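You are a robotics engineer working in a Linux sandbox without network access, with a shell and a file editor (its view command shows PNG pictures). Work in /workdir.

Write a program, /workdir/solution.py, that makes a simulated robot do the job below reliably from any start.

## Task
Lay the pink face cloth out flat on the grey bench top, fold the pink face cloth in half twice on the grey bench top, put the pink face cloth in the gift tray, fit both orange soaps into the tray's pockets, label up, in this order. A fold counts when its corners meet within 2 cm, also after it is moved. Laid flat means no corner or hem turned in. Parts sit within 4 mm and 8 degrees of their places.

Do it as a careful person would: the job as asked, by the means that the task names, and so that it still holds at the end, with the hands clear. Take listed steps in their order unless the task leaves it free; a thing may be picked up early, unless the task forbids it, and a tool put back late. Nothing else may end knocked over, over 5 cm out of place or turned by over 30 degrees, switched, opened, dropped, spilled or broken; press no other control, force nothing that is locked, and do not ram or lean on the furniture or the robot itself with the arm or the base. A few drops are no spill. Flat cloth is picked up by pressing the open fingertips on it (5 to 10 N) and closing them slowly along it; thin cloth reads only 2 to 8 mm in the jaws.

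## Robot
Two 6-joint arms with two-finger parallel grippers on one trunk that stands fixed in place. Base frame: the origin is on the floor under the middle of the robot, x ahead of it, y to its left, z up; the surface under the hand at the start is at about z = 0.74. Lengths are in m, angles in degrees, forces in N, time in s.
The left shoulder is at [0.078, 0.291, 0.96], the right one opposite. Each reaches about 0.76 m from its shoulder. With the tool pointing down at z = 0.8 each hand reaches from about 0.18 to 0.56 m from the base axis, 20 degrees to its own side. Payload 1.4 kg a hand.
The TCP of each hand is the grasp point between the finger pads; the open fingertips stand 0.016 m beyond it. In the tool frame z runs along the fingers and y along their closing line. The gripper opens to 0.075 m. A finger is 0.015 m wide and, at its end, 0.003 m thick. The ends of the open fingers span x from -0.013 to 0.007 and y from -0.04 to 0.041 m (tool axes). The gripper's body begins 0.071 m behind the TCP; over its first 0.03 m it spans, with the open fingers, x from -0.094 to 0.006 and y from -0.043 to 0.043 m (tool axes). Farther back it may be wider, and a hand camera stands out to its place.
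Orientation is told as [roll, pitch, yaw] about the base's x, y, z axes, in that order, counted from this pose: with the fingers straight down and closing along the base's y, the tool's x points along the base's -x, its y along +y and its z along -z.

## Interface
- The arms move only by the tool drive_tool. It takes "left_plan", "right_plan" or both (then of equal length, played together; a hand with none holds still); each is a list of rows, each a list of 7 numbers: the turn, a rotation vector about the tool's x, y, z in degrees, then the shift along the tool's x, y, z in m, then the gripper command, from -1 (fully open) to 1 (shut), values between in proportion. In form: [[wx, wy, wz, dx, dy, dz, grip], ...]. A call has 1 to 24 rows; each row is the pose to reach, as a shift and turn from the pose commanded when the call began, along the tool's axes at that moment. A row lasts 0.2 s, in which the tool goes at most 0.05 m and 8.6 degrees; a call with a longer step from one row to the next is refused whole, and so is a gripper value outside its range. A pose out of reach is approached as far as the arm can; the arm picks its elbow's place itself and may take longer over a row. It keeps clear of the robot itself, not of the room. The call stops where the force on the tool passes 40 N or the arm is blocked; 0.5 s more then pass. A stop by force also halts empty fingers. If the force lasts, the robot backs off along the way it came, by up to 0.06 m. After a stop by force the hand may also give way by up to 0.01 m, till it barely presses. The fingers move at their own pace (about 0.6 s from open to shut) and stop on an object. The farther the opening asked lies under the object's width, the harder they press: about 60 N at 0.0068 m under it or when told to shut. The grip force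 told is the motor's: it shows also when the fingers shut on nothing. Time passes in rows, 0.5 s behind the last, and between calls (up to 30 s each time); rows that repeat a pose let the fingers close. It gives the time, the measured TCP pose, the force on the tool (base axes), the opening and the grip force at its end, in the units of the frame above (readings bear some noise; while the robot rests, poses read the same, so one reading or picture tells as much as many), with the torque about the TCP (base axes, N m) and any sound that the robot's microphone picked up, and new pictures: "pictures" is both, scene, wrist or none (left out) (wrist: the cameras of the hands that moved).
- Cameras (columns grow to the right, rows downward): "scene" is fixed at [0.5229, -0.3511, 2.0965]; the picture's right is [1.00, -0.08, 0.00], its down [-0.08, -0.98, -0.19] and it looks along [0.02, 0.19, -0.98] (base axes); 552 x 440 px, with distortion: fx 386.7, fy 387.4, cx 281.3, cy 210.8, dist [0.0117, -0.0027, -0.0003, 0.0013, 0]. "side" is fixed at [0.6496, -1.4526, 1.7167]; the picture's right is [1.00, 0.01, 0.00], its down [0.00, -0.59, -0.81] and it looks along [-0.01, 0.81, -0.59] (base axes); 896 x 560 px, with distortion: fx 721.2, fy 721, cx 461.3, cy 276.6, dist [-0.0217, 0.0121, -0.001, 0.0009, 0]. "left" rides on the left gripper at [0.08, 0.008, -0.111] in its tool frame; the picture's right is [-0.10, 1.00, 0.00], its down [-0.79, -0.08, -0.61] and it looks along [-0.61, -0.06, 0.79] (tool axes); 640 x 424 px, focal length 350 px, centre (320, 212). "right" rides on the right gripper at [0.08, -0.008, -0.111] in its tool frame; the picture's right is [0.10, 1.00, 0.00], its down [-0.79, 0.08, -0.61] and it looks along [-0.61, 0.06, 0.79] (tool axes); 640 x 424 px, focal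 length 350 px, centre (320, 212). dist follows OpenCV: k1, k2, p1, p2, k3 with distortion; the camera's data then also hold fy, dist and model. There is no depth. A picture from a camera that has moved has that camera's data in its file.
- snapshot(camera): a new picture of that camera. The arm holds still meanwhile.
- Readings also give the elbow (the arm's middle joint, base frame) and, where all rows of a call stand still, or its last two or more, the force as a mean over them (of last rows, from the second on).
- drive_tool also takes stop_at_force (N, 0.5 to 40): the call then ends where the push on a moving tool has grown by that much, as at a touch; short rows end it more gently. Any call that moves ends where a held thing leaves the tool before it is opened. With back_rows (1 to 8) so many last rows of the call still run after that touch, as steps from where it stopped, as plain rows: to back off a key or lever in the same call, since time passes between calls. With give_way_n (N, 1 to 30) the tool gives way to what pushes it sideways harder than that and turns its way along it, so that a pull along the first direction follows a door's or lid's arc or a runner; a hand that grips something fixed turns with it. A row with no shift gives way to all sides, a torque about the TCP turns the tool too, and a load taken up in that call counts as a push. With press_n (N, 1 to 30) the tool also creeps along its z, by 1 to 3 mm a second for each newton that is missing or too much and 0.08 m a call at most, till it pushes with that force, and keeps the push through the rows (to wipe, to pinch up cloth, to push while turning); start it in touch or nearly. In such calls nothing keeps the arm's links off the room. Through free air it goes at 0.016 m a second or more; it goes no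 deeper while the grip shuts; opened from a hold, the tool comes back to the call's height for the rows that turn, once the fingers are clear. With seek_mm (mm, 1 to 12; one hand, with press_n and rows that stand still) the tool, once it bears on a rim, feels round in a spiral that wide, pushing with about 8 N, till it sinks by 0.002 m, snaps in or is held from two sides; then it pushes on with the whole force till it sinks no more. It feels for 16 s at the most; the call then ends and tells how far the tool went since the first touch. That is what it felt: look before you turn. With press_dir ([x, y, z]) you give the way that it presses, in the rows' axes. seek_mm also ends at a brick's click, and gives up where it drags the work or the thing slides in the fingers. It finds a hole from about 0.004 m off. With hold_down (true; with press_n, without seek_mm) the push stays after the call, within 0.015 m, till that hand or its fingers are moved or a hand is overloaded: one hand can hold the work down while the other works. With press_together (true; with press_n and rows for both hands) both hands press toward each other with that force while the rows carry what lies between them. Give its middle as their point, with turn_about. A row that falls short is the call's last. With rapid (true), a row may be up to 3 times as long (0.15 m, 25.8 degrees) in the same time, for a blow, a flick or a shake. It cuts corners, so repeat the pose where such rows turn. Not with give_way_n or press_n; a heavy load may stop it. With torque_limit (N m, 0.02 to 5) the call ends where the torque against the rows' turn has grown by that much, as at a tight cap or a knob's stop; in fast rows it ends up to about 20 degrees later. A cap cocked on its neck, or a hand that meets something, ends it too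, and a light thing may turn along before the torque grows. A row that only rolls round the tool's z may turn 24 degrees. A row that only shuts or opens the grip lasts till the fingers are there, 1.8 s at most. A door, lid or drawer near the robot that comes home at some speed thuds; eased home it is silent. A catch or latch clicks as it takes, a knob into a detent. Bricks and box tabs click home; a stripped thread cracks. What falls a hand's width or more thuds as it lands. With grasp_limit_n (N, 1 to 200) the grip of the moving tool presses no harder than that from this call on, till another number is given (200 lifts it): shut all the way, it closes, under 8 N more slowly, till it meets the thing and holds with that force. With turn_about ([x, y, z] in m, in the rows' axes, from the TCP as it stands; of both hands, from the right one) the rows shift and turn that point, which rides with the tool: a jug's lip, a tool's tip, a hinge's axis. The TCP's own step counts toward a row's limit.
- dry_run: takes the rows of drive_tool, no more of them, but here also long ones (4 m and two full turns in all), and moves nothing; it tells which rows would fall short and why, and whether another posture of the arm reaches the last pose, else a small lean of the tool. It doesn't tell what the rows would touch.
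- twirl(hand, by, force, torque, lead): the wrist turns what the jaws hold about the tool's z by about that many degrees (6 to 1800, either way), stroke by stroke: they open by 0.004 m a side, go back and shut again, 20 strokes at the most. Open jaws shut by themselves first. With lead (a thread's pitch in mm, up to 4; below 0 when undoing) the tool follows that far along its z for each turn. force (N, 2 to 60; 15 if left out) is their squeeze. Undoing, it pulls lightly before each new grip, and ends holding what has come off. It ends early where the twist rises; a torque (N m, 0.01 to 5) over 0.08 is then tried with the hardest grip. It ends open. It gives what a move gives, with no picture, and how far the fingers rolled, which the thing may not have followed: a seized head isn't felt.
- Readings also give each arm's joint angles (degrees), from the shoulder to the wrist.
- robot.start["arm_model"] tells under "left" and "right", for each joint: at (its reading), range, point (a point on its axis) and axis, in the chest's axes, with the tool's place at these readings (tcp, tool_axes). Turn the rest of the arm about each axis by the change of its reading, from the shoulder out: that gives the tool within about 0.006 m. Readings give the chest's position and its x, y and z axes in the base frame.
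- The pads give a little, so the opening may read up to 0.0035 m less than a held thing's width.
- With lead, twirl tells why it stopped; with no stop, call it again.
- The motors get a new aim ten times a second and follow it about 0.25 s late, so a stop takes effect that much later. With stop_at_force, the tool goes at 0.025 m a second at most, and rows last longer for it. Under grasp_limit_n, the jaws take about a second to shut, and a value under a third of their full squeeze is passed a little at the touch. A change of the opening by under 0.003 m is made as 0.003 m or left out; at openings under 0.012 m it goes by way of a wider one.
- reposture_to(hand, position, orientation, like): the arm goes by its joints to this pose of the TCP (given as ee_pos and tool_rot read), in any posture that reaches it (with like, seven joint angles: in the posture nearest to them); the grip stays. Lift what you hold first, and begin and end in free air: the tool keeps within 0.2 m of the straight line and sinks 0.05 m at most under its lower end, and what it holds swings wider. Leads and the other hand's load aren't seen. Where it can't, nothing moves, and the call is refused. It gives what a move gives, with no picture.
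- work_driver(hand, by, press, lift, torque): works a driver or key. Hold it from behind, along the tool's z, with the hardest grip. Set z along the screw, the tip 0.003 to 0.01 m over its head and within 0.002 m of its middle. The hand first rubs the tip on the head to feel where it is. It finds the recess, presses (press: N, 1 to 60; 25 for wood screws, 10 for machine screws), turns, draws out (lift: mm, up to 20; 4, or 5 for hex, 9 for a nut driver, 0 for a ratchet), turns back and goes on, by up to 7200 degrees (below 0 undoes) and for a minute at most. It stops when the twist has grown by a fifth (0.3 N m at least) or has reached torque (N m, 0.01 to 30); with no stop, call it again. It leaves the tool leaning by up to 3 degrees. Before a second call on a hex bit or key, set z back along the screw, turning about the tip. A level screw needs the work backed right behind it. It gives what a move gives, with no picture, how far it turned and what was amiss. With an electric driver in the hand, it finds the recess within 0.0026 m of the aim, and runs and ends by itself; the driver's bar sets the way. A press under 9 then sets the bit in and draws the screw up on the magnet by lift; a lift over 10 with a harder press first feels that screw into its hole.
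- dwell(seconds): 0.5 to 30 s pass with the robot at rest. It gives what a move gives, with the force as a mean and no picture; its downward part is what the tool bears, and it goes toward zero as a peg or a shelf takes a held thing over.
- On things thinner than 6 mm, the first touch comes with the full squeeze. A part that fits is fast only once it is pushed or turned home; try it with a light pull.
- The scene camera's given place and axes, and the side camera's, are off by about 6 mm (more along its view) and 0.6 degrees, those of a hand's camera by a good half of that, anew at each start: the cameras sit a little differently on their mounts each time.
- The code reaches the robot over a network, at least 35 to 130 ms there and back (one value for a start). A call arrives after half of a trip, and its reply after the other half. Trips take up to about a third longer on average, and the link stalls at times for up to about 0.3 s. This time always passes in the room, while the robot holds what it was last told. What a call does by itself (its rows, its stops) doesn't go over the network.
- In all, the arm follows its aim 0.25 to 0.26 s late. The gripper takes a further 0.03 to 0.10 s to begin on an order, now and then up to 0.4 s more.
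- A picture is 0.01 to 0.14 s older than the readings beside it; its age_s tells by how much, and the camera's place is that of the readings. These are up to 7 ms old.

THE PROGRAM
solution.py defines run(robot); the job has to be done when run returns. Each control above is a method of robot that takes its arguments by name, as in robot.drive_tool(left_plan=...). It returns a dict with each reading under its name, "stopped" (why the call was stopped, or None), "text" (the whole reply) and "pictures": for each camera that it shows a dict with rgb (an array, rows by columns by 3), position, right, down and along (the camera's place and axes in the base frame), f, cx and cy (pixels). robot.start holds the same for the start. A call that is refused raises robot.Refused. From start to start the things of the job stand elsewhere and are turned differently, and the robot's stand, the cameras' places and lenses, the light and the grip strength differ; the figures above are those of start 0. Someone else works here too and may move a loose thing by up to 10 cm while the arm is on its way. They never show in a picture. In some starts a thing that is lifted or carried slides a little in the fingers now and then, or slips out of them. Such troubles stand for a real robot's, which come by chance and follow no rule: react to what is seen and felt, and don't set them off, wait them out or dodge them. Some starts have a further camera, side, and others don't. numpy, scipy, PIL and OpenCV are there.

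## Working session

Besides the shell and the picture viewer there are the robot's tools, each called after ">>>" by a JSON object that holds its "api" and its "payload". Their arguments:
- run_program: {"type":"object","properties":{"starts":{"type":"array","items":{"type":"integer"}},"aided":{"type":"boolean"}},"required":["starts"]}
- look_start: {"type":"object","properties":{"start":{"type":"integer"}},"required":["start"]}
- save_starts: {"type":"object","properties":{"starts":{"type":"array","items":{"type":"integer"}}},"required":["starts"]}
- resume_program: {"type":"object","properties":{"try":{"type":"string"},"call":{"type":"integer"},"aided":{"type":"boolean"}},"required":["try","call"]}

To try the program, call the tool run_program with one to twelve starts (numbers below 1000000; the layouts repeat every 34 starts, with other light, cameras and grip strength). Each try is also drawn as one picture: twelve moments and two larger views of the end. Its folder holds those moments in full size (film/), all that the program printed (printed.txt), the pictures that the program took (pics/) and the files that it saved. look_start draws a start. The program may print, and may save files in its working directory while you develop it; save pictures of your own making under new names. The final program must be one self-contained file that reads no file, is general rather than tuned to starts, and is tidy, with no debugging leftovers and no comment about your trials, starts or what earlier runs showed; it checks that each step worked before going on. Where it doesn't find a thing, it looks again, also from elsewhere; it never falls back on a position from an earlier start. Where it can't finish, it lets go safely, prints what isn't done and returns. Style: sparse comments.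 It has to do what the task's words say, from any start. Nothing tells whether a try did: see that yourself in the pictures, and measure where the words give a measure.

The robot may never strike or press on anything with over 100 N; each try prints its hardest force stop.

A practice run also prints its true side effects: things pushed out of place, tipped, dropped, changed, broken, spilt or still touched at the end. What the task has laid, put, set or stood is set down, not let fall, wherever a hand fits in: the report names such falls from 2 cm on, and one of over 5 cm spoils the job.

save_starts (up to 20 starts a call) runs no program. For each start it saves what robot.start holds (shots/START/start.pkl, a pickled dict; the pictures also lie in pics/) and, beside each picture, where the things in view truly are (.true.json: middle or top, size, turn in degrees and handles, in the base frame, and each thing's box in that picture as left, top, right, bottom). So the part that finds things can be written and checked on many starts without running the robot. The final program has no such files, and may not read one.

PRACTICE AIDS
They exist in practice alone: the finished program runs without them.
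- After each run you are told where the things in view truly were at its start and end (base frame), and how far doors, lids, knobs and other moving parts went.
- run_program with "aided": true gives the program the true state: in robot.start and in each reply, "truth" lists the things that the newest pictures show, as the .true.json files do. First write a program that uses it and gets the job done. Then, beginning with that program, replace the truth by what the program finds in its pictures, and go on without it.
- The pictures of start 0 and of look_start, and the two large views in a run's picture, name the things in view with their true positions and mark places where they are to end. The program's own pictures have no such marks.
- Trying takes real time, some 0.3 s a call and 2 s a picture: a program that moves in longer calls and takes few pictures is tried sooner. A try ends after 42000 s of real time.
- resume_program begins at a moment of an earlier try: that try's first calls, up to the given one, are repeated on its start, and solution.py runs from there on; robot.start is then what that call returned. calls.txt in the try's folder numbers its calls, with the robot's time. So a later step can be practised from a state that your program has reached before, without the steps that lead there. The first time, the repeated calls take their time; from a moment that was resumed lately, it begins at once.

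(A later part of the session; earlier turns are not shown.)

```bash
cd /workdir && cat src/a_base.py src/c_rig.py
```

```text
"""Spread a face cloth, fold it twice, lay it in the gift tray and seat two soaps."""
import itertools
import math
import re

import cv2
import numpy as np
from scipy.optimize import least_squares
from scipy.spatial.transform import Rotation as Rot

BENCH = 0.74
TIP = 0.016
SPAN = 0.075
CLOTH = 0.265
SIGN = {'left': 1.0, 'right': -1.0}
HANDS = tuple(SIGN)
UP = np.array([0.0, 0.0, 1.0])
DOWN = np.diag([-1.0, 1.0, -1.0])


class Failed(Exception):
    """A step that did not work."""


# ---------------------------------------------------------------- geometry

def norm(v):
    return float(np.linalg.norm(v))


def unit(v):
    return np.asarray(v, float) / max(norm(v), 1e-9)


def bearing(v):
    return math.degrees(math.atan2(v[1], v[0]))


def heading(a):
    return np.array([math.cos(math.radians(a)), math.sin(math.radians(a))])


def left_of(v):
    return np.array([-v[1], v[0]])


def wrap(a, period=360):
    return (a + period / 2) % period - period / 2


def rx(a):
    c, s = math.cos(a), math.sin(a)
    return np.array([[1, 0, 0], [0, c, -s], [0, s, c]])


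def ry(a):
    c, s = math.cos(a), math.sin(a)
    return np.array([[c, 0, s], [0, 1, 0], [-s, 0, c]])


def rz(a):
    c, s = math.cos(a), math.sin(a)
    return np.array([[c, -s, 0], [s, c, 0], [0, 0, 1]])


def turn_of(vector):
    return cv2.Rodrigues(np.asarray(vector, float))[0]


def turn_between(a, b):
    return Rot.from_matrix(a.T @ b).as_rotvec()


def tool(yaw, pitch=0.0, roll=0.0):
    """Fingers down and closing across `yaw`; pitch points them along it, roll to its left."""
    return rz(math.radians(yaw)) @ rx(math.radians(roll)) @ ry(-math.radians(pitch)) @ DOWN


def over(xy, height, R):
    """TCP position that has the fingertips `height` above the bench at xy."""
    return np.array([xy[0], xy[1], BENCH + height]) - TIP * R[:, 2]


def tips(p, R):
    return p + TIP * R[:, 2]


# ---------------------------------------------------------------- arm model

UPPER, FORE, WRIST, BEND = 0.264, 0.2522, 0.0737, math.radians(13.76)
HAND = np.array([0.044, 0.0, 0.1666])
LIMITS = np.radians([[-144, 169], [-84, 114], [38, 171], [-82, 82], [7, 173], [-112, 112]])
STIFFNESS = np.array([80.0, 80.0, 80.0, 10.0, 10.0, 10.0])
FRICTION = np.radians([0.3, 1.2, 0.9, 0.65, 0.4, 0.55])
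# Spheres round the gripper, the wrist and the camera: tool x, y, z and radius.
BULK = np.array([[0, 0.03, 0, 0.012], [0, -0.03, 0, 0.012], [-0.02, 0.04, -0.09, 0.022],
                 [-0.02, -0.04, -0.09, 0.022], [-0.06, 0, -0.095, 0.045],
                 [-0.044, 0, -0.1666, 0.069], [0.09, 0, -0.111, 0.02]])
PLATFORM = np.array([0.175, 0.41, 0.865])


def base_of(hand):
    return np.array([0.06, 0.3 * SIGN[hand], 0.96])


def forward(hand, q):
    """TCP position, orientation and position Jacobian at joint angles q."""
    s = SIGN[hand]
    A = rz(-s * q[0])

    def link(a):
        return A[:, 0] * math.sin(a) + UP * math.cos(a)

    shoulder = base_of(hand) + 0.02 * A[:, 0]
    elbow = shoulder + UPPER * link(q[1])
    knuckle = elbow + FORE * link(q[1] + q[2] - BEND)
    pitch = q[1] + q[2] + q[3]
    wrist = knuckle + WRIST * link(pitch)
    B = A @ ry(pitch - math.pi)
    C = B @ rx(s * (q[4] - math.pi / 2))
    R = C @ rz(s * q[5]) @ DOWN
    p = wrist + R @ HAND
    axes = np.array([-s * UP, A[:, 1], A[:, 1], A[:, 1], s * B[:, 0], s * C[:, 2]])
    points = np.array([base_of(hand), shoulder, elbow, knuckle, wrist, wrist])
    return p, R, np.cross(axes, p - points).T


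def inverse(hand, p, R):
    s = SIGN[hand]
    w = p - R @ HAND - base_of(hand)
    azimuth = math.atan2(w[1], w[0])
    M = rz(-azimuth) @ R @ DOWN
    pitch = math.atan2(M[0, 2], M[2, 2]) + math.pi
    x = math.hypot(w[0], w[1]) - 0.02 - WRIST * math.sin(pitch)
    z = w[2] - WRIST * math.cos(pitch)
    k = (x * x + z * z - UPPER ** 2 - FORE ** 2) / (2 * UPPER * FORE)
    if abs(k) > 1:
        return None
    bend = math.acos(k)
    lift = math.atan2(x, z) - math.atan2(FORE * math.sin(bend), UPPER + FORE * k)
    side = math.asin(-max(-1.0, min(1.0, M[1, 2])))
    return np.array([-s * azimuth, lift, bend + BEND, pitch - lift - bend - BEND,
                     s * side + math.pi / 2, s * math.atan2(M[1, 0], M[1, 1])])


def reaches(hand, p, R):
    q = inverse(hand, p, R)
    if q is None or (q < LIMITS[:, 0]).any() or (q > LIMITS[:, 1]).any():
        return False
    centres = p + BULK[:, :3] @ R.T
    beyond = np.maximum(np.c_[centres[:, 0], abs(centres[:, 1]), centres[:, 2]] - PLATFORM, 0)
    post = np.linalg.norm(centres[:, :2] - base_of(hand)[:2], axis=1) - 0.06
    return bool((np.minimum(np.linalg.norm(beyond, axis=1), post) > BULK[:, 3]).all())


def gap_between(a, b):
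    """Free room between two grippers at poses a and b."""
    ca, cb = a[0] + BULK[:, :3] @ a[1].T, b[0] + BULK[:, :3] @ b[1].T
    return float((np.linalg.norm(ca[:, None] - cb, axis=2) - BULK[:, 3, None] - BULK[:, 3]).min())


def leaning(hand, xy, height, R):
    """The pose nearest to R with the fingertips at a place, leaning as far as the reach needs."""
    out = unit(np.asarray(xy) - base_of(hand)[:2])
    axis = np.array([out[1], -out[0], 0])
    for twist in (0, 10, -10, 20, -20, 35, -35):
        for tilt in [*range(0, 76, 2), *range(-2, -30, -2)]:
            Q = turn_of(axis * math.radians(tilt)) @ rz(math.radians(twist)) @ R
            if reaches(hand, over(xy, height, Q), Q):
                return over(xy, height, Q), Q
    raise Failed(f'the {hand} hand cannot reach [{xy[0]:.2f}, {xy[1]:.2f}]')


def grasps(hand, xy, wanted, slack=0):
    """Ways to set the fingertips down at xy, near one of the (yaw, roll) wanted: (cost, orientation)."""
    found = []
    margin = 0.012 * unit(np.asarray(xy) - base_of(hand)[:2])
    for rank, (yaw, roll) in enumerate(wanted):
        for off in range(-slack, slack + 1, 10 if slack > 20 else 5):
            for pitch in range(-32, 37, 4):
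                R = tool(yaw + off, pitch, roll)
                if all(reaches(hand, over(xy + k * margin, z, R), R) for k, z in ((-0.5, -0.02), (1, 0), (1, 0.04))):
                    found.append((abs(off) + 0.7 * abs(pitch) + 12 * rank, R))
    return sorted(found, key=lambda f: f[0])


def across(direction):
    """Both ways of closing the fingers across a direction."""
    return [(bearing(direction), 0), (bearing(direction) + 180, 0)]


def along(inward, lean):
    """Both ways of closing the fingers along a direction, pointing into it by `lean`."""
    return [(bearing(inward) - 90, lean), (bearing(inward) + 90, -lean)]


def yaw_of(R):
    return bearing(R[:, 1]) - 90


def pitch_of(R):
    return math.degrees(math.asin(R[:2, 2] @ heading(yaw_of(R))))


# ---------------------------------------------------------------- motion

class Arm:
    """What one arm was told, what it is meant to do, and how it lags."""

    def __init__(self, pose, width):
        self.sent = self.goal = pose
        self.width = width
        self.adrift = False
        self.side = np.zeros(6)
        self.lead = np.array([-FRICTION, FRICTION])
        self.mounts = []
        self.grey = None


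class Rig:
    """Moves the hands through absolute poses, leading each joint by its friction."""

    def __init__(self, robot):
        self.robot = robot
        self.reply = robot.start
        self.scene = None, None
        self.has_side = 'side' in self.reply.get('pictures', {})
        self.arms = {h: Arm(self.pose(h), 0.0 if self.squeeze(h) > 3 else self.width(h)) for h in HANDS}
        for hand in HANDS:
            if hand in self.reply.get('pictures', {}):
                self.hand_view(hand)

    def pose(self, hand):
        R = Rot.from_euler('xyz', self.reply[hand + '_tool_rot'], degrees=True).as_matrix() @ DOWN
        return np.array(self.reply[hand + '_ee_pos'], float), R

    def width(self, hand):
        return self.reply[hand + '_width']

    def squeeze(self, hand):
        return self.reply[hand + '_finger_force']

    def aims(self, hand, poses, push):
        arm = self.arms[hand]
        before, aims = inverse(hand, *arm.goal), []
        for p, R, width in poses:
            q = inverse(hand, p, R)
            if q is not None and before is not None:
                arm.side = np.clip(arm.side + (q - before) / math.radians(0.25), -1, 1)
                lead = arm.lead.mean(0) + arm.side * (arm.lead[1] - arm.lead[0]) / 2
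                if push:
                    lead = lead - push * forward(hand, q)[2][2] / STIFFNESS
                p, R, _ = forward(hand, q + lead)
            aims.append((p, R, width))
            before = q
        return aims

    @staticmethod
    def subdivide(starts, paths, step, degrees):
        rows, now = {h: [] for h in paths}, dict(starts)
        for stops in zip(*paths.values()):
            legs, count = {}, 1
            for hand, stop in zip(paths, stops):
                p0, R0, w0 = now[hand]
                now[hand] = p, R, w = [old if new is None else new for old, new in zip(now[hand], stop)]
                legs[hand] = p0, R0, w0, p - p0, turn_between(R0, R), w - w0
                count = max(count, math.ceil(norm(p - p0) / step - 1e-6),
                            math.ceil(math.degrees(norm(legs[hand][4])) / degrees - 1e-6))
            for hand, (p0, R0, w0, dp, dr, dw) in legs.items():
                rows[hand] += [(p0 + f * dp, R0 @ turn_of(f * dr), w0 + f * dw)
                               for f in np.arange(1, count + 1) / count]
        return rows

    def plans(self, rows):
        plans = {}
        for hand, poses in rows.items():
            (p0, R0), before = self.arms[hand].sent, np.zeros(3)
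            plan = plans[hand + '_plan'] = []
            for p, R, width in poses:
                turn = np.degrees(turn_between(R0, R))
                before = min((turn, turn - 360 * unit(turn)), key=lambda t: norm(t - before))
                plan.append(np.r_[before, R0.T @ (p - p0), np.clip(round(1 - 2 * width / SPAN, 4), -1, 1)].tolist())
        return plans

    def feasible(self, rows):
        sparse = {h: r[::-math.ceil(len(r) / 24)][::-1] for h, r in rows.items()}
        text = self.robot.dry_run(**self.plans(sparse))['text']
        if 'fall short' in text: log('  | DRY', text[:200])  #DEV
        return 'fall short' not in text

    def move(self, paths, step=0.03, push=0.0, hold=0, check=False, pictures=None, **options):
        """Play paths of (position, orientation, opening), None keeping a value; True if not cut short."""
        arms = {h: self.arms[h] for h in paths}
        sides = {h: a.side for h, a in arms.items()}
        pace = 3 if options.get('rapid') else 1
        poses = self.subdivide({h: (*a.goal, a.width) for h, a in arms.items()}, paths, step, 7.5 * pace)
        aims = {h: self.aims(h, poses[h], push) for h in arms}
        rows = self.subdivide({h: (*a.sent, a.width) for h, a in arms.items()}, aims, 0.049 * pace, 8.4 * pace)
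        if check and not self.feasible(rows):
            for hand, arm in arms.items():
                arm.side = sides[hand]
            return False
        rows = {h: r + r[-1:] * hold for h, r in rows.items()}
        left = len(next(iter(rows.values())))
        while left:
            done = min(left, 24)
            extra = {'pictures': pictures} if pictures and done == left else {}
            self.reply = self.robot.drive_tool(**self.plans({h: r[:done] for h, r in rows.items()}),
                                               **options, **extra)
            dev_reply(self.reply)  #DEV
            short = re.findall(r'out of reach.*?row (\d+).*?short by ([\d.]+) m', self.reply['text'])
            if short:
                done = min(int(row) for row, _ in short)
            for hand, arm in arms.items():
                *arm.sent, arm.width = rows[hand][done - 1]
                arm.adrift |= bool(short)
            if self.reply['stopped'] or any(float(by) > 0.003 for _, by in short):
                for hand, arm in arms.items():
                    arm.goal, arm.side = self.pose(hand), np.zeros(6)
                    if self.reply['stopped']:
                        arm.sent = arm.goal
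                return False
            rows, left = {h: r[done:] for h, r in rows.items()}, left - done
        for hand, arm in arms.items():
            arm.goal = poses[hand][-1][:2]
        return True

    def stay(self, hands, rows=1, **options):
        return self.move({h: [(None, None, None)] * rows for h in hands}, **options)

    def grip(self, hands, width, **options):
        return self.move({h: [(None, None, width)] for h in hands}, **options)

    def travel(self, goals, width=None, then=None, **options):
        """Go to poses through free air along the joints' own arcs, and on through `then`."""
        paths = {}
        for hand, goal in goals.items():
            q0, q1 = inverse(hand, *self.arms[hand].goal), inverse(hand, *goal)
            paths[hand] = [(*goal, width)] if q0 is None else (q0, q1)
        count = 1
        for hand, ends in paths.items():
            if len(ends) == 2:
                (p0, R0), (p1, R1) = self.arms[hand].goal, goals[hand]
                count = max(count, math.ceil(norm(p1 - p0) / 0.037),
                            math.ceil(math.degrees(norm(turn_between(R0, R1))) / 7))
        for hand, ends in paths.items():
            if len(ends) == 2:
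                floor = min(self.arms[hand].goal[0][2], goals[hand][0][2])
                steps = [forward(hand, ends[0] + (ends[1] - ends[0]) * k / count)[:2] for k in range(1, count + 1)]
                paths[hand] = [(np.r_[p[:2], max(p[2], floor)], R, width) for p, R in steps]
            else:
                paths[hand] = ends * count
            paths[hand] += then[hand] if then else []
        return self.move(paths, step=0.044, check=True, **options)

    def settle(self, hands, within=0.002, tries=3, **options):
        """Work off what the joints' friction has left of the error."""
        for _ in range(tries):
            astray = []
            for hand in hands:
                arm, now = self.arms[hand], self.pose(hand)
                if norm(now[0] - arm.goal[0]) < within and norm(turn_between(now[1], arm.goal[1])) < 0.02:
                    continue
                wanted, reached = inverse(hand, *arm.goal), inverse(hand, *now)
                if wanted is None or reached is None:
                    continue
                astray.append(hand)
                for j, error in enumerate(wanted - reached):
                    if abs(error) > math.radians(0.07):
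                        if abs(arm.side[j]) > 0.9:
                            arm.lead[int(arm.side[j] > 0), j] += 0.9 * error
                        arm.side[j] = math.copysign(1, error)
                arm.lead = np.clip(arm.lead, np.array([-FRICTION, FRICTION]) - 0.025,
                                   np.array([-FRICTION, FRICTION]) + 0.025)
            if not astray:
                break
            self.stay(hands, 2, **options)

    def rise(self, hands, height, width=None):
        """Straight up until the fingertips are that high."""
        paths = {}
        for hand in hands:
            p, R = self.arms[hand].goal
            end = tips(p, R)
            if end[2] < BENCH + height - 0.002:
                paths[hand] = [(*leaning(hand, end[:2], height, R), width)]
        return self.move(paths) if paths else True

    def park(self, hands=HANDS):
        """Out of the way at the sides, with open fingers."""
        goals = {}
        for hand in hands:
            R = tool(55 * SIGN[hand])
            goal = over((0.21, 0.53 * SIGN[hand]), 0.17, R), R
            if norm(self.arms[hand].goal[0] - goal[0]) > 0.01:
                goals[hand] = goal
        self.rise(goals, 0.1)
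        if goals and not self.travel(goals, SPAN):
            for hand in goals:
                self.arms[hand].adrift = True
        for hand, (p, R) in goals.items():
            arm = self.arms[hand]
            if arm.adrift:
                rpy = Rot.from_matrix(R @ DOWN).as_euler('xyz', degrees=True)
                try:
                    self.reply = self.robot.reposture_to(hand=hand, position=p.tolist(), orientation=rpy.tolist())
                except self.robot.Refused:
                    continue
                dev_show(self, hand, 'reposture')  #DEV
                arm.sent = arm.goal = self.pose(hand) if self.reply['stopped'] else (p, R)
                arm.side, arm.adrift = np.zeros(6), False

    def hand_view(self, hand):
        """The hand camera's picture in the last reply, placed by the fingertips that it shows."""
        if hand not in self.reply.get('pictures', {}):
            self.stay([hand], pictures='wrist')
        arm, view = self.arms[hand], View(self.reply['pictures'][hand])
        p, R = self.pose(hand)
        if self.width(hand) > 0.035 and self.squeeze(hand) < 2:
            error = view.mount_error(p, R, self.width(hand))
            if error is not None:
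                arm.mounts.append(error)
        if arm.mounts:
            view.at = view.at + R @ np.median(arm.mounts, 0)
        view.hide_gripper(p, R, self.width(hand))
        view.balance()
        return view

    def fixed_view(self, camera='scene'):
        reply = self.robot.snapshot(camera=camera)
        dev_reply(reply)  #DEV
        view = View(reply['pictures'][camera])
        ahead = [[0.3, -0.3, BENCH], [0.75, -0.3, BENCH], [0.75, 0.35, BENCH], [0.3, 0.35, BENCH]]
        region = cv2.fillConvexPoly(np.zeros_like(view.seen), view.pixels(ahead).astype(np.int32), 1)
        view.balance(region > 0)
        return view

    def outlooks(self):
        """Views of the bench: the scene camera's first, then those from elsewhere."""
        self.park()
        if self.scene[0] is not self.reply:
            self.scene = self.reply, self.fixed_view()
        yield self.scene[1]
        yield self.fixed_view()
        if self.has_side:
            yield self.fixed_view('side')
        for y in (0.25, 0.0):
            for hand in HANDS:
                R = tool(0, 55)
                if self.travel({hand: leaning(hand, (0.4, y * SIGN[hand]), 0.4, R)}, hold=1, pictures='wrist'):
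                    view = self.hand_view(hand)
                    self.park()
                    yield view

    def search(self, finder, what):
        for view in self.outlooks():
            found = finder(view)
            if found:
                return found
        raise Failed(f'{what} is not to be seen')
```

```bash
cd /workdir && cat src/z_dev.py src/x28.py src/x22.py; cat keys.py | cut -c1-400
```

```text
import time, traceback
np.set_printoptions(precision=3, suppress=True, linewidth=220)
LOG = open('log.txt', 'w'); T0 = time.time(); TRUTH = {}; NOW = [0]; VAR = {}
def log(*a): print(*a, file=LOG, flush=True)
def dev_reply(r):
    NOW[0] = r.get('time_s', NOW[0])
    soaps = []
    for t in r.get('truth') or []:
        TRUTH[t['name']] = t
        if 'guest soap' in t['name']: soaps.append(t)
    if soaps: TRUTH['soaps'] = soaps
    extra = [l for l in r['text'].split('\n') if l.startswith(('stopped', 'left hand', 'right hand', 'sound', 'heard'))]
    if extra: log('  |', str(extra)[:230])
def dev_show(rig, hands, tag):
    for h in ([hands] if isinstance(hands, str) else hands):
        p, R = rig.pose(h); L = rig.reply
        log(f"  {tag:7s} t={L['time_s']:.0f} {h[0]} p={p} e={((p - rig.arms[h].goal[0]) * 1000).round(1)} rot={np.round(L[h + '_tool_rot'])} F={np.round(L.get(h + '_mean force', L[h + '_wrist_force']))} w={L[h + '_width']} ff={L[h + '_finger_force']}")
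def dev_side(rig):
    try: dev_reply(rig.robot.snapshot(camera='side'))
    except Exception: pass
def dev_outline(o):
    c = TRUTH.get('pink face cloth'); s = ''
    if c:
        oc = np.array(c['own_corners']); s = f"open={c['lies_open']} top={c['top_z']} oc={oc.round(3).tolist()}"
    log(f"LOOK t={NOW[0]:.0f}/{time.time() - T0:.0f} area={o.area / CLOTH ** 2:.2f} angles={[round(k.angle) for k in o.corners]} {s}")
def dev_gaps(tag, u, v):
    c = TRUTH.get('pink face cloth')
    if not c: return
    oc = np.array(c['own_corners']); B = np.array([u, v])
    log('GAPS', tag, ' '.join(f"{i}-{j}:{((B @ (oc[i, :2] - oc[j, :2])) * 1000).round().astype(int).tolist()}" for i, j in ((1, 0), (2, 3), (0, 3), (1, 2))), 'z', ((oc[:, 2] - BENCH) * 1000).round().astype(int).tolist(), 'max', round(1000 * max(norm(a[:2] - b[:2]) for a in oc for b in oc)))
def which(robot):
    k = np.array(robot.start['pictures']['scene']['position'])
    return min(KEYS, key=lambda i: np.linalg.norm(KEYS[i] - k))

def dev_pose(pose): return f"{(pose[0] * 1000).round(1)} {Rot.from_matrix(pose[1]).as_euler('xyz', degrees=True).round(1)}".replace('  ', ' ')
def dev_misfit():
    t = TRUTH.get('wooden gift tray')
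    if not t: return ''
    tray = level_pose(t['centre'], 0.772, t['yaw'])
    fits = [(misfit(level_pose(s['centre'], s['centre'][2], s['yaw']), tray, k), s['tilt']) for s in TRUTH.get('soaps', []) for k in (0, 1)]
    return ' '.join(f"true {(f[0][0] * 1000).round(1)} {f[0][1]:.0f} {f[1]}" for f in fits if norm(f[0][0][:2]) < 0.04) + f" tray {t['centre'][:2]} {t['yaw']}"

def dev_resync(rig):
    for h in HANDS:
        R = tool(55 * SIGN[h]); p = over((0.21, 0.53 * SIGN[h]), 0.17, R)
        rig.reply = rig.robot.reposture_to(hand=h, position=p.tolist(), orientation=Rot.from_matrix(R @ DOWN).as_euler('xyz', degrees=True).tolist())
        rig.arms[h].sent = rig.arms[h].goal = (p, R)
def true_pairs(u, v):
    """fold 1: {hand: top - bottom}"""
    oc = np.array(TRUTH['pink face cloth']['own_corners']); k = np.argsort(-oc[:, :2] @ v); out = {}
    for h, pair in zip(HANDS, (k[:2], k[2:])):
        b, t = pair[np.argsort(oc[pair, 2])]; out[h] = (t, b)
    return out
def dev_state(tag, u, v):
    c = TRUTH['pink face cloth']; oc = np.array(c['own_corners']); B = np.array([u, v]); P = VAR.get('pairs')
    if not P: return
    r = lambda a: np.round(np.asarray(a) * 1000).astype(int).tolist()
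    A, Bq, C, D = P['right'][1], P['right'][0], P['left'][0], P['left'][1]
    d = lambda i, j: r(B @ (oc[i, :2] - oc[j, :2]))
    far = norm(oc[A, :2] - oc[D, :2]) > 0.15
    log('ST', tag, f"B-A{d(Bq, A)} C-D{d(C, D)}" if far else f"B{d(Bq, A)} C{d(C, A)} D{d(D, A)} max={round(1000 * max(norm(a[:2] - b[:2]) for a in oc for b in oc))}",
        'z', r(oc[[A, Bq, C, D], 2] - BENCH), 'A', r(B @ oc[A, :2]), *(['D', r(B @ oc[D, :2])] if far else []), 'top', r(c['top_z'] - BENCH), f't={NOW[0]:.0f}')
    SHOTS.append((NOW[0], tag, oc[[A, Bq, C, D]].tolist())); __import__('json').dump(SHOTS, open('shots.json', 'w'))
SHOTS = []
dev_gaps = dev_state
def dev_track(tag, job, u, v):
    """own corners (ordered as at the flat look) and fingertips, in u, v"""
    oc = np.array(TRUTH['pink face cloth']['own_corners'])[VAR['order']]; B = np.array([u, v])
    r = lambda a: np.round(np.asarray(a) * 1000).astype(int).tolist()
    f = lambda p: r(np.r_[B @ p[:2], p[2] - BENCH])
    log('TR', tag, 'L tip', f(tips(*job.rig.pose('left'))), 'C', f(oc[0]), 'D', f(oc[3]), 'sh', r(B @ job.shift['left']), '| R tip', f(tips(*job.rig.pose('right'))), 'B', f(oc[1]), 'A', f(oc[2]), 'sh', r(B @ job.shift['right']), 'top', r(TRUTH['pink face cloth']['top_z'] - BENCH))
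def dev_order(quad):
    oc = np.array(TRUTH['pink face cloth']['own_corners'])[:, :2]
    VAR['order'] = k = [int(np.argmin(np.linalg.norm((oc - oc.mean(0)) - (q - quad.mean(0)), axis=1))) for q in quad]
    VAR['pairs'] = dict(left=(k[0], k[3]), right=(k[1], k[2]))
def dev_bite(job, spots, u, v):
    job.rig.stay(HANDS, pictures='wrist'); dev_reply(job.rig.robot.snapshot(camera='scene')); dev_track('pinch', job, u, v)
    oc = np.array(TRUTH['pink face cloth']['own_corners'])[VAR['order']]
    log('BITE', *[f"{h[0]} gauged {(s.at - s.mark) @ u * 1000:.0f} true {265 - (oc[j, :2] - oc[i, :2]) @ u * 1000:.0f}" for (h, s), (i, j) in zip(spots.items(), ((0, 3), (1, 2)))])
def dev_view(job, tag, hand, xy, way):
    P = VAR['pairs']; oc = np.array(TRUTH['pink face cloth']['own_corners'])[[P['right'][1], P['right'][0], P['left'][0], P['left'][1]]]
    rig = job.rig; pic = dict(rig.reply['pictures'][hand]); pic['rgb'] = np.asarray(pic['rgb'], np.uint8)
    __import__('pickle').dump(dict(pic=pic, pose=rig.pose(hand), hand=hand, xy=xy + job.shift[hand], way=way, oc=oc, mounts=rig.arms[hand].mounts, floor=job.floor[hand]), open(f'view_{tag}_{NOW[0]:.0f}.pkl', 'wb'))
    log('  view', tag, hand)

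def dev_tray(job, o):
    w = job.spine; c = points_of(job.tray, BED)[:2]; rel = (o.points - c) @ np.array([w, left_of(w)]).T
    log('BED along', (rel[:, 0].min() * 1000).round(), (rel[:, 0].max() * 1000).round(), 'across', (rel[:, 1].min() * 1000).round(), (rel[:, 1].max() * 1000).round(), 'area', round(o.area / CLOTH ** 2, 3), 'overhang', round(job.overhang(o), 3), 'tray', job.tray[0][:2].round(3))
def quiet(f):
    def g(*a, **k):
        try: return f(*a, **k)
        except (KeyError, TypeError): return None
    return g
dev_state, dev_track, dev_order, dev_misfit = map(quiet, (dev_state, dev_track, dev_order, dev_misfit))
STARTS=[1,2,3,4,5,9,10,12,19,22,26,29]
def defaults():
    VAR.update(cap=365, attempts=9, gap=0.018, s3=0.045, d3=0.042, soap_attempts=4, lands=dict(
        high=lambda W:[(W,0.15),(W-0.012,0.112),(W-0.045,0.088),(0.04,0.062),(0.018,0.036),(0.006,0.023),(0,0.016)],
        low=lambda W:[(W+0.03,0.15),(W+0.02,0.115),(W-0.01,0.082),(W-0.05,0.058),(0.035,0.043),(0.014,0.025),(0,0.016)],
        arc=lambda W:[(0.06,0.15),(0.058,0.112),(0.045,0.08),(0.027,0.05),(0.012,0.03),(0.004,0.021),(0,0.016)]))
def run(robot):
    try: main(robot)
    except Exception: log('  | EXC',traceback.format_exc()[-600:])
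def main(robot):
    dev_reply(robot.start); n=which(robot); i=STARTS.index(n) if n in STARTS else 0; defaults()
    rig=Rig(robot); job=Cloth(rig); kinds=['high','low','arc']
    o=job.fold(job.look())
    for k in range(3):
        if NOW[0]>400: break
        VAR['land']=kinds[(i+k*(1+i//3%2))%3]
        if k: VAR['d3']=0.038
        o,ok=job.put_in(o)
        if not ok: break
    rig.park()

def ridge_stow(self, outline, to_tray=True, ku=0.045, kv=0.062, angle=0, push=9.0, limit=20):
    rig, hand = self.rig, 'right'
    quad, u, v = self.frame_of(outline); centre=quad.mean(0)
    at = quad[2] - ku*u + kv*v; yaw=bearing(u)+angle
    bed=points_of(self.tray, BED)[:2]; azimuth=bearing(bed-base_of(hand)[:2])
    spin = min((wrap(bearing(self.tray[1][:,0])-bearing(u),90)+k for k in (-90,0,90)), key=lambda a: abs(wrap(yaw+a-azimuth-15))) if to_tray else 0
    Q=rz(math.radians(spin))[:2,:2]; end=bed+Q@(at-centre) if to_tray else at
    turns=self.steady(hand,(at,yaw,0),(end,yaw+spin,0)); log('turns',spin,turns and turns[0][2,0])
    seen=None
    if to_tray:
        rig.travel({hand: self.paths({hand:[(end,0.1)]},{hand:turns[1]})[hand][0][:2]}, SPAN, hold=1, pictures='wrist')
        shift = np.r_[self.shift[hand], 0]
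        seen = sight_tray(rig.hand_view(hand), (self.tray[0] + shift, self.tray[1])); log('  tray', None if seen is None else (seen[0] - self.tray[0] - shift) * 1000)
    spot=Spot(at,centre,turns[0]); spot.radius=0.06
    if not self.hover(outline.points,{hand:spot},SPAN,4): return log('no hover')
    if seen is not None: end=points_of(seen,BED)[:2]-self.shift[hand]+Q@(at-centre)
    def go(xy,R,stops,**o):
        self.carry({hand:[(xy,*s) for s in stops]},{hand:R},o.pop('step',0.01),**o); dev_state('step',u,v) if 'pictures' in o else 0
    go(at,turns[0],[(0.014,)]); go(at,turns[0],[(0.012,)],push=push,hold=2,pictures='wrist')
    go(at,turns[0],[(0.012,w) for w in np.linspace(SPAN,0.045,7)],push=push,hold=1,pictures='wrist')
    go(at,turns[0],[(0.012,w) for w in np.linspace(0.045,0.012,8)],push=push,hold=3,pictures='wrist',grasp_limit_n=limit)
    go(at,turns[0],[(0.05,),(0.1,)],step=0.015,hold=1,pictures='wrist'); dev_side(rig)
    if to_tray: self.carry({hand:[(end,0.1)]},{hand:turns[1]},0.025,hold=1,pictures='wrist'); dev_side(rig)
    u,v=Q@u,Q@v; z=0.005*to_tray
    go(end,turns[1],[(0.04+z,),(0.016+z,)],hold=1,pictures='wrist')
    go(end,turns[1],[(0.012+z,)],push=push*0.6,hold=1)
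    go(end,turns[1],[(0.012+z,w) for w in np.linspace(rig.width(hand),SPAN,12)],push=push*0.6,hold=2,pictures='wrist')
    go(end,turns[1],[(0.03+z,),(0.06,)],hold=1,pictures='wrist')
    self.let_go([hand]); o=self.look(); dev_state('stow',u,v); log('off centre',o.centre-bed,'area',o.area/CLOTH**2); dev_side(rig)
    return o,u,v
def main(robot):
    dev_reply(robot.start); defaults()
    rig=Rig(robot); dev_resync(rig); job=Cloth(rig)
    o=job.look(); q,u,v=job.frame_of(o)
    oc=np.array(TRUTH['pink face cloth']['own_corners']); A,B,C,D=np.argsort(oc[:,2]); VAR['pairs']=dict(left=(C,D),right=(B,A)); dev_state('fold2',u,v)
    o,u,v=ridge_stow(job,o)
    q=o.quad(); c=q[np.argmax(q@(u-v))]
    views(job,{'right':(c,v)},u,v,'tray',(40,))
KEYS= {0: [0.5229, -0.3511, 2.0965], 1: [0.714, -0.3639, 2.1057], 2: [0.797, -0.1178, 2.093], 3: [0.4942, 0.3049, 2.0258], 4: [0.6223, -0.3479, 2.1127], 5: [0.4034, -0.0348, 2.1077], 6: [0.5946, 0.2754, 2.0359], 7: [0.5277, 0.2607, 2.0621], 8: [0.7397, -0.2101, 2.1163], 9: [0.6429, -0.1826, 2.1044], 10: [0.7607, 0.1437, 2.0873], 11: [0.8035, 0.1129, 2.0745], 12: [0.7441, -0.4067, 2.0466], 13: [0.3
```

```bash
cd /workdir && cat src/b_vision.py
```

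```text
# ---------------------------------------------------------------- pictures

# Corners of a finger in the tool frame, y counted outward from its pad.
FINGER = np.array([[0.008, 0, 0.016], [0.008, 0.003, 0.016], [-0.013, 0, 0.016], [-0.013, 0.003, 0.016],
                   [0.007, 0.025, -0.05], [0.007, -0.001, -0.05], [-0.05, -0.001, -0.05],
                   [-0.04, 0.028, -0.05], [0.007, 0.025, -0.075]])
HOUSING = np.array([[x, y, z] for x in (0.006, -0.09) for y in (-0.046, 0.046) for z in (-0.056, -0.1)])


class View:
    """A picture with its camera, and its colours as measured against the grey bench."""

    def __init__(self, picture):
        self.rgb = np.asarray(picture['rgb'], np.float32)
        self.at = np.array(picture['position'], float)
        u, _, vt = np.linalg.svd([picture['right'], picture['down'], picture['along']])
        self.axes = u @ vt
        self.K = np.array([[picture['f'], 0, picture['cx']],
                           [0, picture.get('fy') or picture['f'], picture['cy']], [0, 0, 1.0]])
        self.dist = np.array(np.zeros(5) if picture.get('dist') is None else picture['dist'], float)
        self.seen = np.ones(self.rgb.shape[:2], np.uint8)
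        self.grey = None

    def pixels(self, points):
        c = (np.asarray(points, float) - self.at) @ self.axes.T
        depth = np.maximum(c[..., 2], 1e-3)
        x, y = c[..., 0] / depth, c[..., 1] / depth
        k1, k2, p1, p2, k3 = self.dist
        r2 = np.minimum(x * x + y * y, 2.0)
        g = 1 + r2 * (k1 + r2 * (k2 + r2 * k3))
        x, y = x * g + 2 * p1 * x * y + p2 * (r2 + 2 * x * x), y * g + p1 * (r2 + 2 * y * y) + 2 * p2 * x * y
        return np.stack([self.K[0, 0] * x + self.K[0, 2], self.K[1, 1] * y + self.K[1, 2]], -1)

    def hide(self, points):
        hull = cv2.convexHull(self.pixels(points).astype(np.int32))
        cv2.fillConvexPoly(self.seen, hull, 0)
        cv2.polylines(self.seen, [hull], True, 0, 4)

    def hide_gripper(self, p, R, width):
        for part in [HOUSING] + [(FINGER + [0, width / 2, 0]) * [1, s, 1] for s in (1, -1)]:
            self.hide(p + part @ R.T)

    def hide_pink(self):
        r, g, b = cv2.split(cv2.blur(self.rgb, (5, 5)) / self.grey)
        pink = (r > 1.1 * g) & (g - b < 0.03 * g + 0.4 * (r - g))
        pink = cv2.morphologyEx(pink.astype(np.uint8), cv2.MORPH_OPEN, np.ones((7, 7), np.uint8))
        self.seen[cv2.dilate(pink, np.ones((9, 9), np.uint8)) > 0] = 0

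    def mount_error(self, p, R, width):
        """How far the camera sits from its given place, in tool axes, going by the fingertips."""
        ends = p + np.array([[0.007, s * (width / 2 + 0.0016), TIP] for s in (1, -1)]) @ R.T
        grey = cv2.GaussianBlur(self.rgb.mean(2), (0, 0), 0.8)
        found = []
        for u, v in self.pixels(ends).astype(int):
            window = grey[v - 30:v + 40, u - 32:u + 33]
            dark, bright = np.percentile(window, (4, 60))
            labels = cv2.connectedComponents((window < (dark + bright) / 2).astype(np.uint8))[1]
            rows, columns = np.nonzero(labels == np.bincount(labels[-1], minlength=2)[1:].argmax() + 1)
            if bright < 1.6 * dark or not len(rows) or rows.min() < 3:
                return None
            end = columns[rows < rows.min() + 3]
            if np.ptp(end) > 14:
                return None
            found.append([u - 32 + end.mean(), v - 30 + rows.min() - 0.5])
        fit = least_squares(lambda d: (self.pixels(ends - R @ d) - found).ravel(), np.zeros(3), x_scale=0.001)
        return fit.x if abs(fit.fun).max() < 4 and norm(fit.x) < 0.015 else None

    def balance(self, region=None):
        """Take the commonest nearly colourless tone as the bench's grey."""
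        rgb = cv2.blur(self.rgb, (5, 5))
        use = (self.seen > 0) if region is None else region
        px = rgb[use & (rgb.max(2) < 250) & (rgb.min(2) > 45)][::3]
        ab = np.log(px[:, [0, 2]] / px[:, 1:2])
        plain = (ab[:, 0] < 0.12) & (abs(ab[:, 1] + 0.03) < 0.18) & (ab[:, 0] > -0.22)
        self.grey = np.median(px[plain], 0) if plain.sum() > 200 else np.full(3, 160.0)


class Patch:
    """A view redrawn from straight above on a level plane; columns run along x, rows along y."""

    def __init__(self, view, low, high, res, z=BENCH + 0.003):
        self.low, self.res = np.array(low, float), res
        xs, ys = np.meshgrid(np.arange(low[0], high[0], res), np.arange(low[1], high[1], res))
        uv = view.pixels(np.stack([xs, ys, np.full_like(xs, z)], -1)).astype(np.float32)
        rgb = cv2.remap(view.rgb, uv, None, cv2.INTER_LINEAR, borderMode=cv2.BORDER_REPLICATE)
        self.seen = cv2.remap(view.seen, uv, None, cv2.INTER_NEAREST) > 0
        self.xy = np.stack([xs, ys], -1)
        rgb = cv2.GaussianBlur(rgb, (0, 0), 0.8)
        self.glare = rgb[..., 0] > 249
        rgb = rgb * (view.grey[1] / view.grey)
        self.light = rgb[..., 1] / view.grey[1]
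        self.red = (rgb[..., 0] - rgb[..., 1]) / (rgb[..., 1] + 12)
        self.yellow = (rgb[..., 1] - rgb[..., 2]) / (rgb[..., 1] + 12)
        self.rgb = rgb  #DEV

    def place(self, px):
        return self.low + np.asarray(px, float) * self.res

    def pink(self):
        level = np.where(self.yellow < 0.03 + 0.4 * self.red, self.red, 0).astype(np.float32)
        size = int(0.03 / self.res) | 1
        smooth = cv2.blur(level, (size // 5 | 1, size // 5 | 1))
        peak = cv2.dilate(smooth, np.ones((size, size), np.uint8))
        # The cloth is the first thing to be overexposed, and then loses its colour.
        mask = (level > np.clip(0.5 * peak, 0.06, 0.17)) | (self.glare & (self.yellow < 0.09))
        mask &= self.seen & (self.light > 0.2)
        return cv2.morphologyEx(mask.astype(np.uint8), cv2.MORPH_OPEN, np.ones((3, 3), np.uint8))

    def wood(self):
        return ramp(self.yellow, 0.08, 0.18) * ramp(self.red, -0.08, -0.02) * self.seen

    def mean_over(self, level, yaw, *boxes):
        """At each place, the mean level in boxes (x, y, half length, half width) turned by yaw."""
        half = int(max(math.hypot(abs(x) + a, abs(y) + b) for x, y, a, b in boxes) / self.res) + 2
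        xy = np.stack(np.meshgrid(*[np.arange(-half, half + 1) * self.res] * 2), -1)
        u, v = xy @ heading(yaw), xy @ heading(yaw + 90)
        kernel = sum(np.clip(0.5 + np.minimum(a - abs(u - x), b - abs(v - y)) / self.res, 0, 1)
                     for x, y, a, b in boxes)
        return cv2.filter2D(level.astype(np.float32), -1, kernel / kernel.sum(), borderType=cv2.BORDER_CONSTANT)


def ramp(level, start, end):
    return np.clip((level - start) / (end - start), 0, 1)


def fit_line(points):
    middle = points.mean(0)
    return middle, np.linalg.svd(points - middle, full_matrices=False)[2][0]


def crossing(a, b):
    return a[0] + a[1] * np.linalg.solve(np.c_[a[1], -b[1]], b[0] - a[0])[0]


class Corner:
    def __init__(self, index, xy, inward, angle):
        self.index, self.xy, self.inward, self.angle = index, xy, inward, angle


class Outline:
    """The cloth's silhouette: points 2 mm apart, anticlockwise, and its corners."""

    STEP = 0.002

    def __init__(self, points):
        if cv2.contourArea(points.astype(np.float32), True) < 0:
            points = points[::-1]
        points = sum(np.roll(points, k, 0) for k in range(-2, 3)) / 5
        ring = np.vstack([points, points[:1]])
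        run = np.r_[0, np.cumsum(np.linalg.norm(np.diff(ring, axis=0), axis=1))]
        at = np.arange(0, run[-1], self.STEP)
        self.points = np.c_[np.interp(at, run, ring[:, 0]), np.interp(at, run, ring[:, 1])]
        m = cv2.moments((self.points * 1000).astype(np.float32))
        self.area = m['m00'] / 1e6
        self.centre = np.array([m['m10'], m['m01']]) / m['m00'] / 1000
        self.corners = self.find_corners()

    def stretch(self, a, b):
        return self.points[np.arange(a, b + 1) % len(self.points)]

    def find_corners(self):
        pts = self.points
        ahead = np.roll(pts, -14, 0) - np.roll(pts, -3, 0)
        behind = np.roll(pts, 3, 0) - np.roll(pts, 14, 0)
        bend = wrap(np.degrees(np.arctan2(ahead[:, 1], ahead[:, 0]) - np.arctan2(behind[:, 1], behind[:, 0])))
        bend = sum(np.roll(bend, k) for k in range(-3, 4)) / 7
        peak = np.max([np.roll(bend, k) for k in range(-12, 13)], 0)
        corners = []
        for i in np.flatnonzero((bend >= peak) & (bend > 38)):
            inward = unit(unit(ahead[i]) - unit(behind[i]))
            near = self.stretch(i - 6, i + 6)
            k = int(np.argmin(near @ inward))
            corners.append(Corner(i + k - 6, near[k], inward, 180 - bend[i]))
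        return corners

    def between(self, a, b):
        return self.stretch(a.index, a.index + (b.index - a.index) % len(self.points))

    def bulge(self, a, b):
        """How far the outline strays from the straight line from corner a on to corner b."""
        return float(abs((self.between(a, b) - a.xy) @ left_of(unit(b.xy - a.xy))).max())

    def quad(self):
        """The four crossings of the sides of the enclosing rectangle, each side fitted by itself."""
        box = cv2.boxPoints(cv2.minAreaRect((self.points * 1000).astype(np.float32))) / 1000
        if cv2.contourArea(box.astype(np.float32), True) < 0:
            box = box[::-1]
        ends = [int(np.argmin(np.linalg.norm(self.points - c, axis=1))) for c in box]
        lines = []
        for a, b in zip(ends, ends[1:] + ends[:1]):
            side = self.stretch(a, a + (b - a) % len(self.points))
            lines.append(fit_line(side[len(side) // 10:len(side) - len(side) // 10]))
        return np.array([crossing(lines[i - 1], lines[i]) for i in range(4)])

    def is_like(self, other):
        return np.linalg.norm(self.points[::5, None] - other.points, axis=2).min(1).mean() < 0.005

    def is_flat(self):
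        if self.area < 0.955 * CLOTH ** 2:
            return False
        quad = self.quad()
        sides = np.linalg.norm(quad - np.roll(quad, 1, 0), axis=1)
        cut = max(np.linalg.norm(self.points - c, axis=1).min() for c in quad)
        return sides.min() > 0.955 * CLOTH and cut < 0.011

    def is_folded(self, length, width):
        """Whether it is about a rectangle of these shares of the cloth's side."""
        if not -0.035 < self.area / CLOTH ** 2 - length * width < 0.085:
            return False
        quad = self.quad()
        sides = np.sort(np.linalg.norm(quad - np.roll(quad, 1, 0), axis=1))
        return abs(sides - 0.01 - CLOTH * np.repeat([width, length], 2)).max() < 0.035


def find_cloth(view):
    patch = Patch(view, (0.05, -0.85), (1.0, 0.95), 0.0015)
    mask = cv2.morphologyEx(patch.pink(), cv2.MORPH_CLOSE, np.ones((3, 3), np.uint8))
    contours = cv2.findContours(mask, cv2.RETR_EXTERNAL, cv2.CHAIN_APPROX_NONE)[0]
    best, most = None, 0.03
    for contour in contours:
        if 0.006 < cv2.contourArea(contour) * patch.res ** 2 < 1.4 * CLOTH ** 2:
            inside = cv2.drawContours(np.zeros_like(mask), [contour], 0, 1, -1) > 0
            pinkness = np.percentile(patch.red[inside] - patch.yellow[inside], 80)
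            if pinkness > most:
                best, most = contour, pinkness
    return None if best is None else Outline(patch.place(best[:, 0]))


def match_outline(view, points, xy, radius, search, z):
    """Where a hand camera sees the stretch of the outline round xy: the shift, or None."""
    res, half = 0.001, 1.5 * radius + search
    patch = Patch(view, xy - half, xy + half, res, BENCH + z)
    sample = np.where(patch.seen, 2.0 * patch.pink() - 1, 0)
    pad = int(search / res)
    drawn = np.zeros(np.add(sample.shape, 2 * pad), np.uint8)
    cv2.fillPoly(drawn, [np.round(((points - patch.low) / res + pad) * 8).astype(np.int32)], 1, shift=3)
    drawn = 2 * drawn.astype(np.float32) - 1
    shifts = (pad - np.stack(np.meshgrid(np.arange(2 * pad + 1), np.arange(2 * pad + 1)), -1)) * res
    shift = np.zeros(2)
    for spread in (max(radius, 0.8 * search), radius, radius):
        weight = np.exp(-((patch.xy - xy - shift) ** 2).sum(-1) / (2 * spread ** 2)) * patch.seen
        if (weight * (sample > 0)).sum() < 0.03 * weight.sum():
            return None
        score = cv2.matchTemplate(drawn, (sample * weight / weight.sum()).astype(np.float32), cv2.TM_CCORR)
        best = np.unravel_index(np.argmax(score - 0.015 * (shifts ** 2).sum(-1) / search ** 2), score.shape)
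        shift = shifts[best]
    DBG['match'] = round(float(score[best]), 2)  #DEV
    return shift if score[best] > 0.7 and abs(shift).max() < search else None
```

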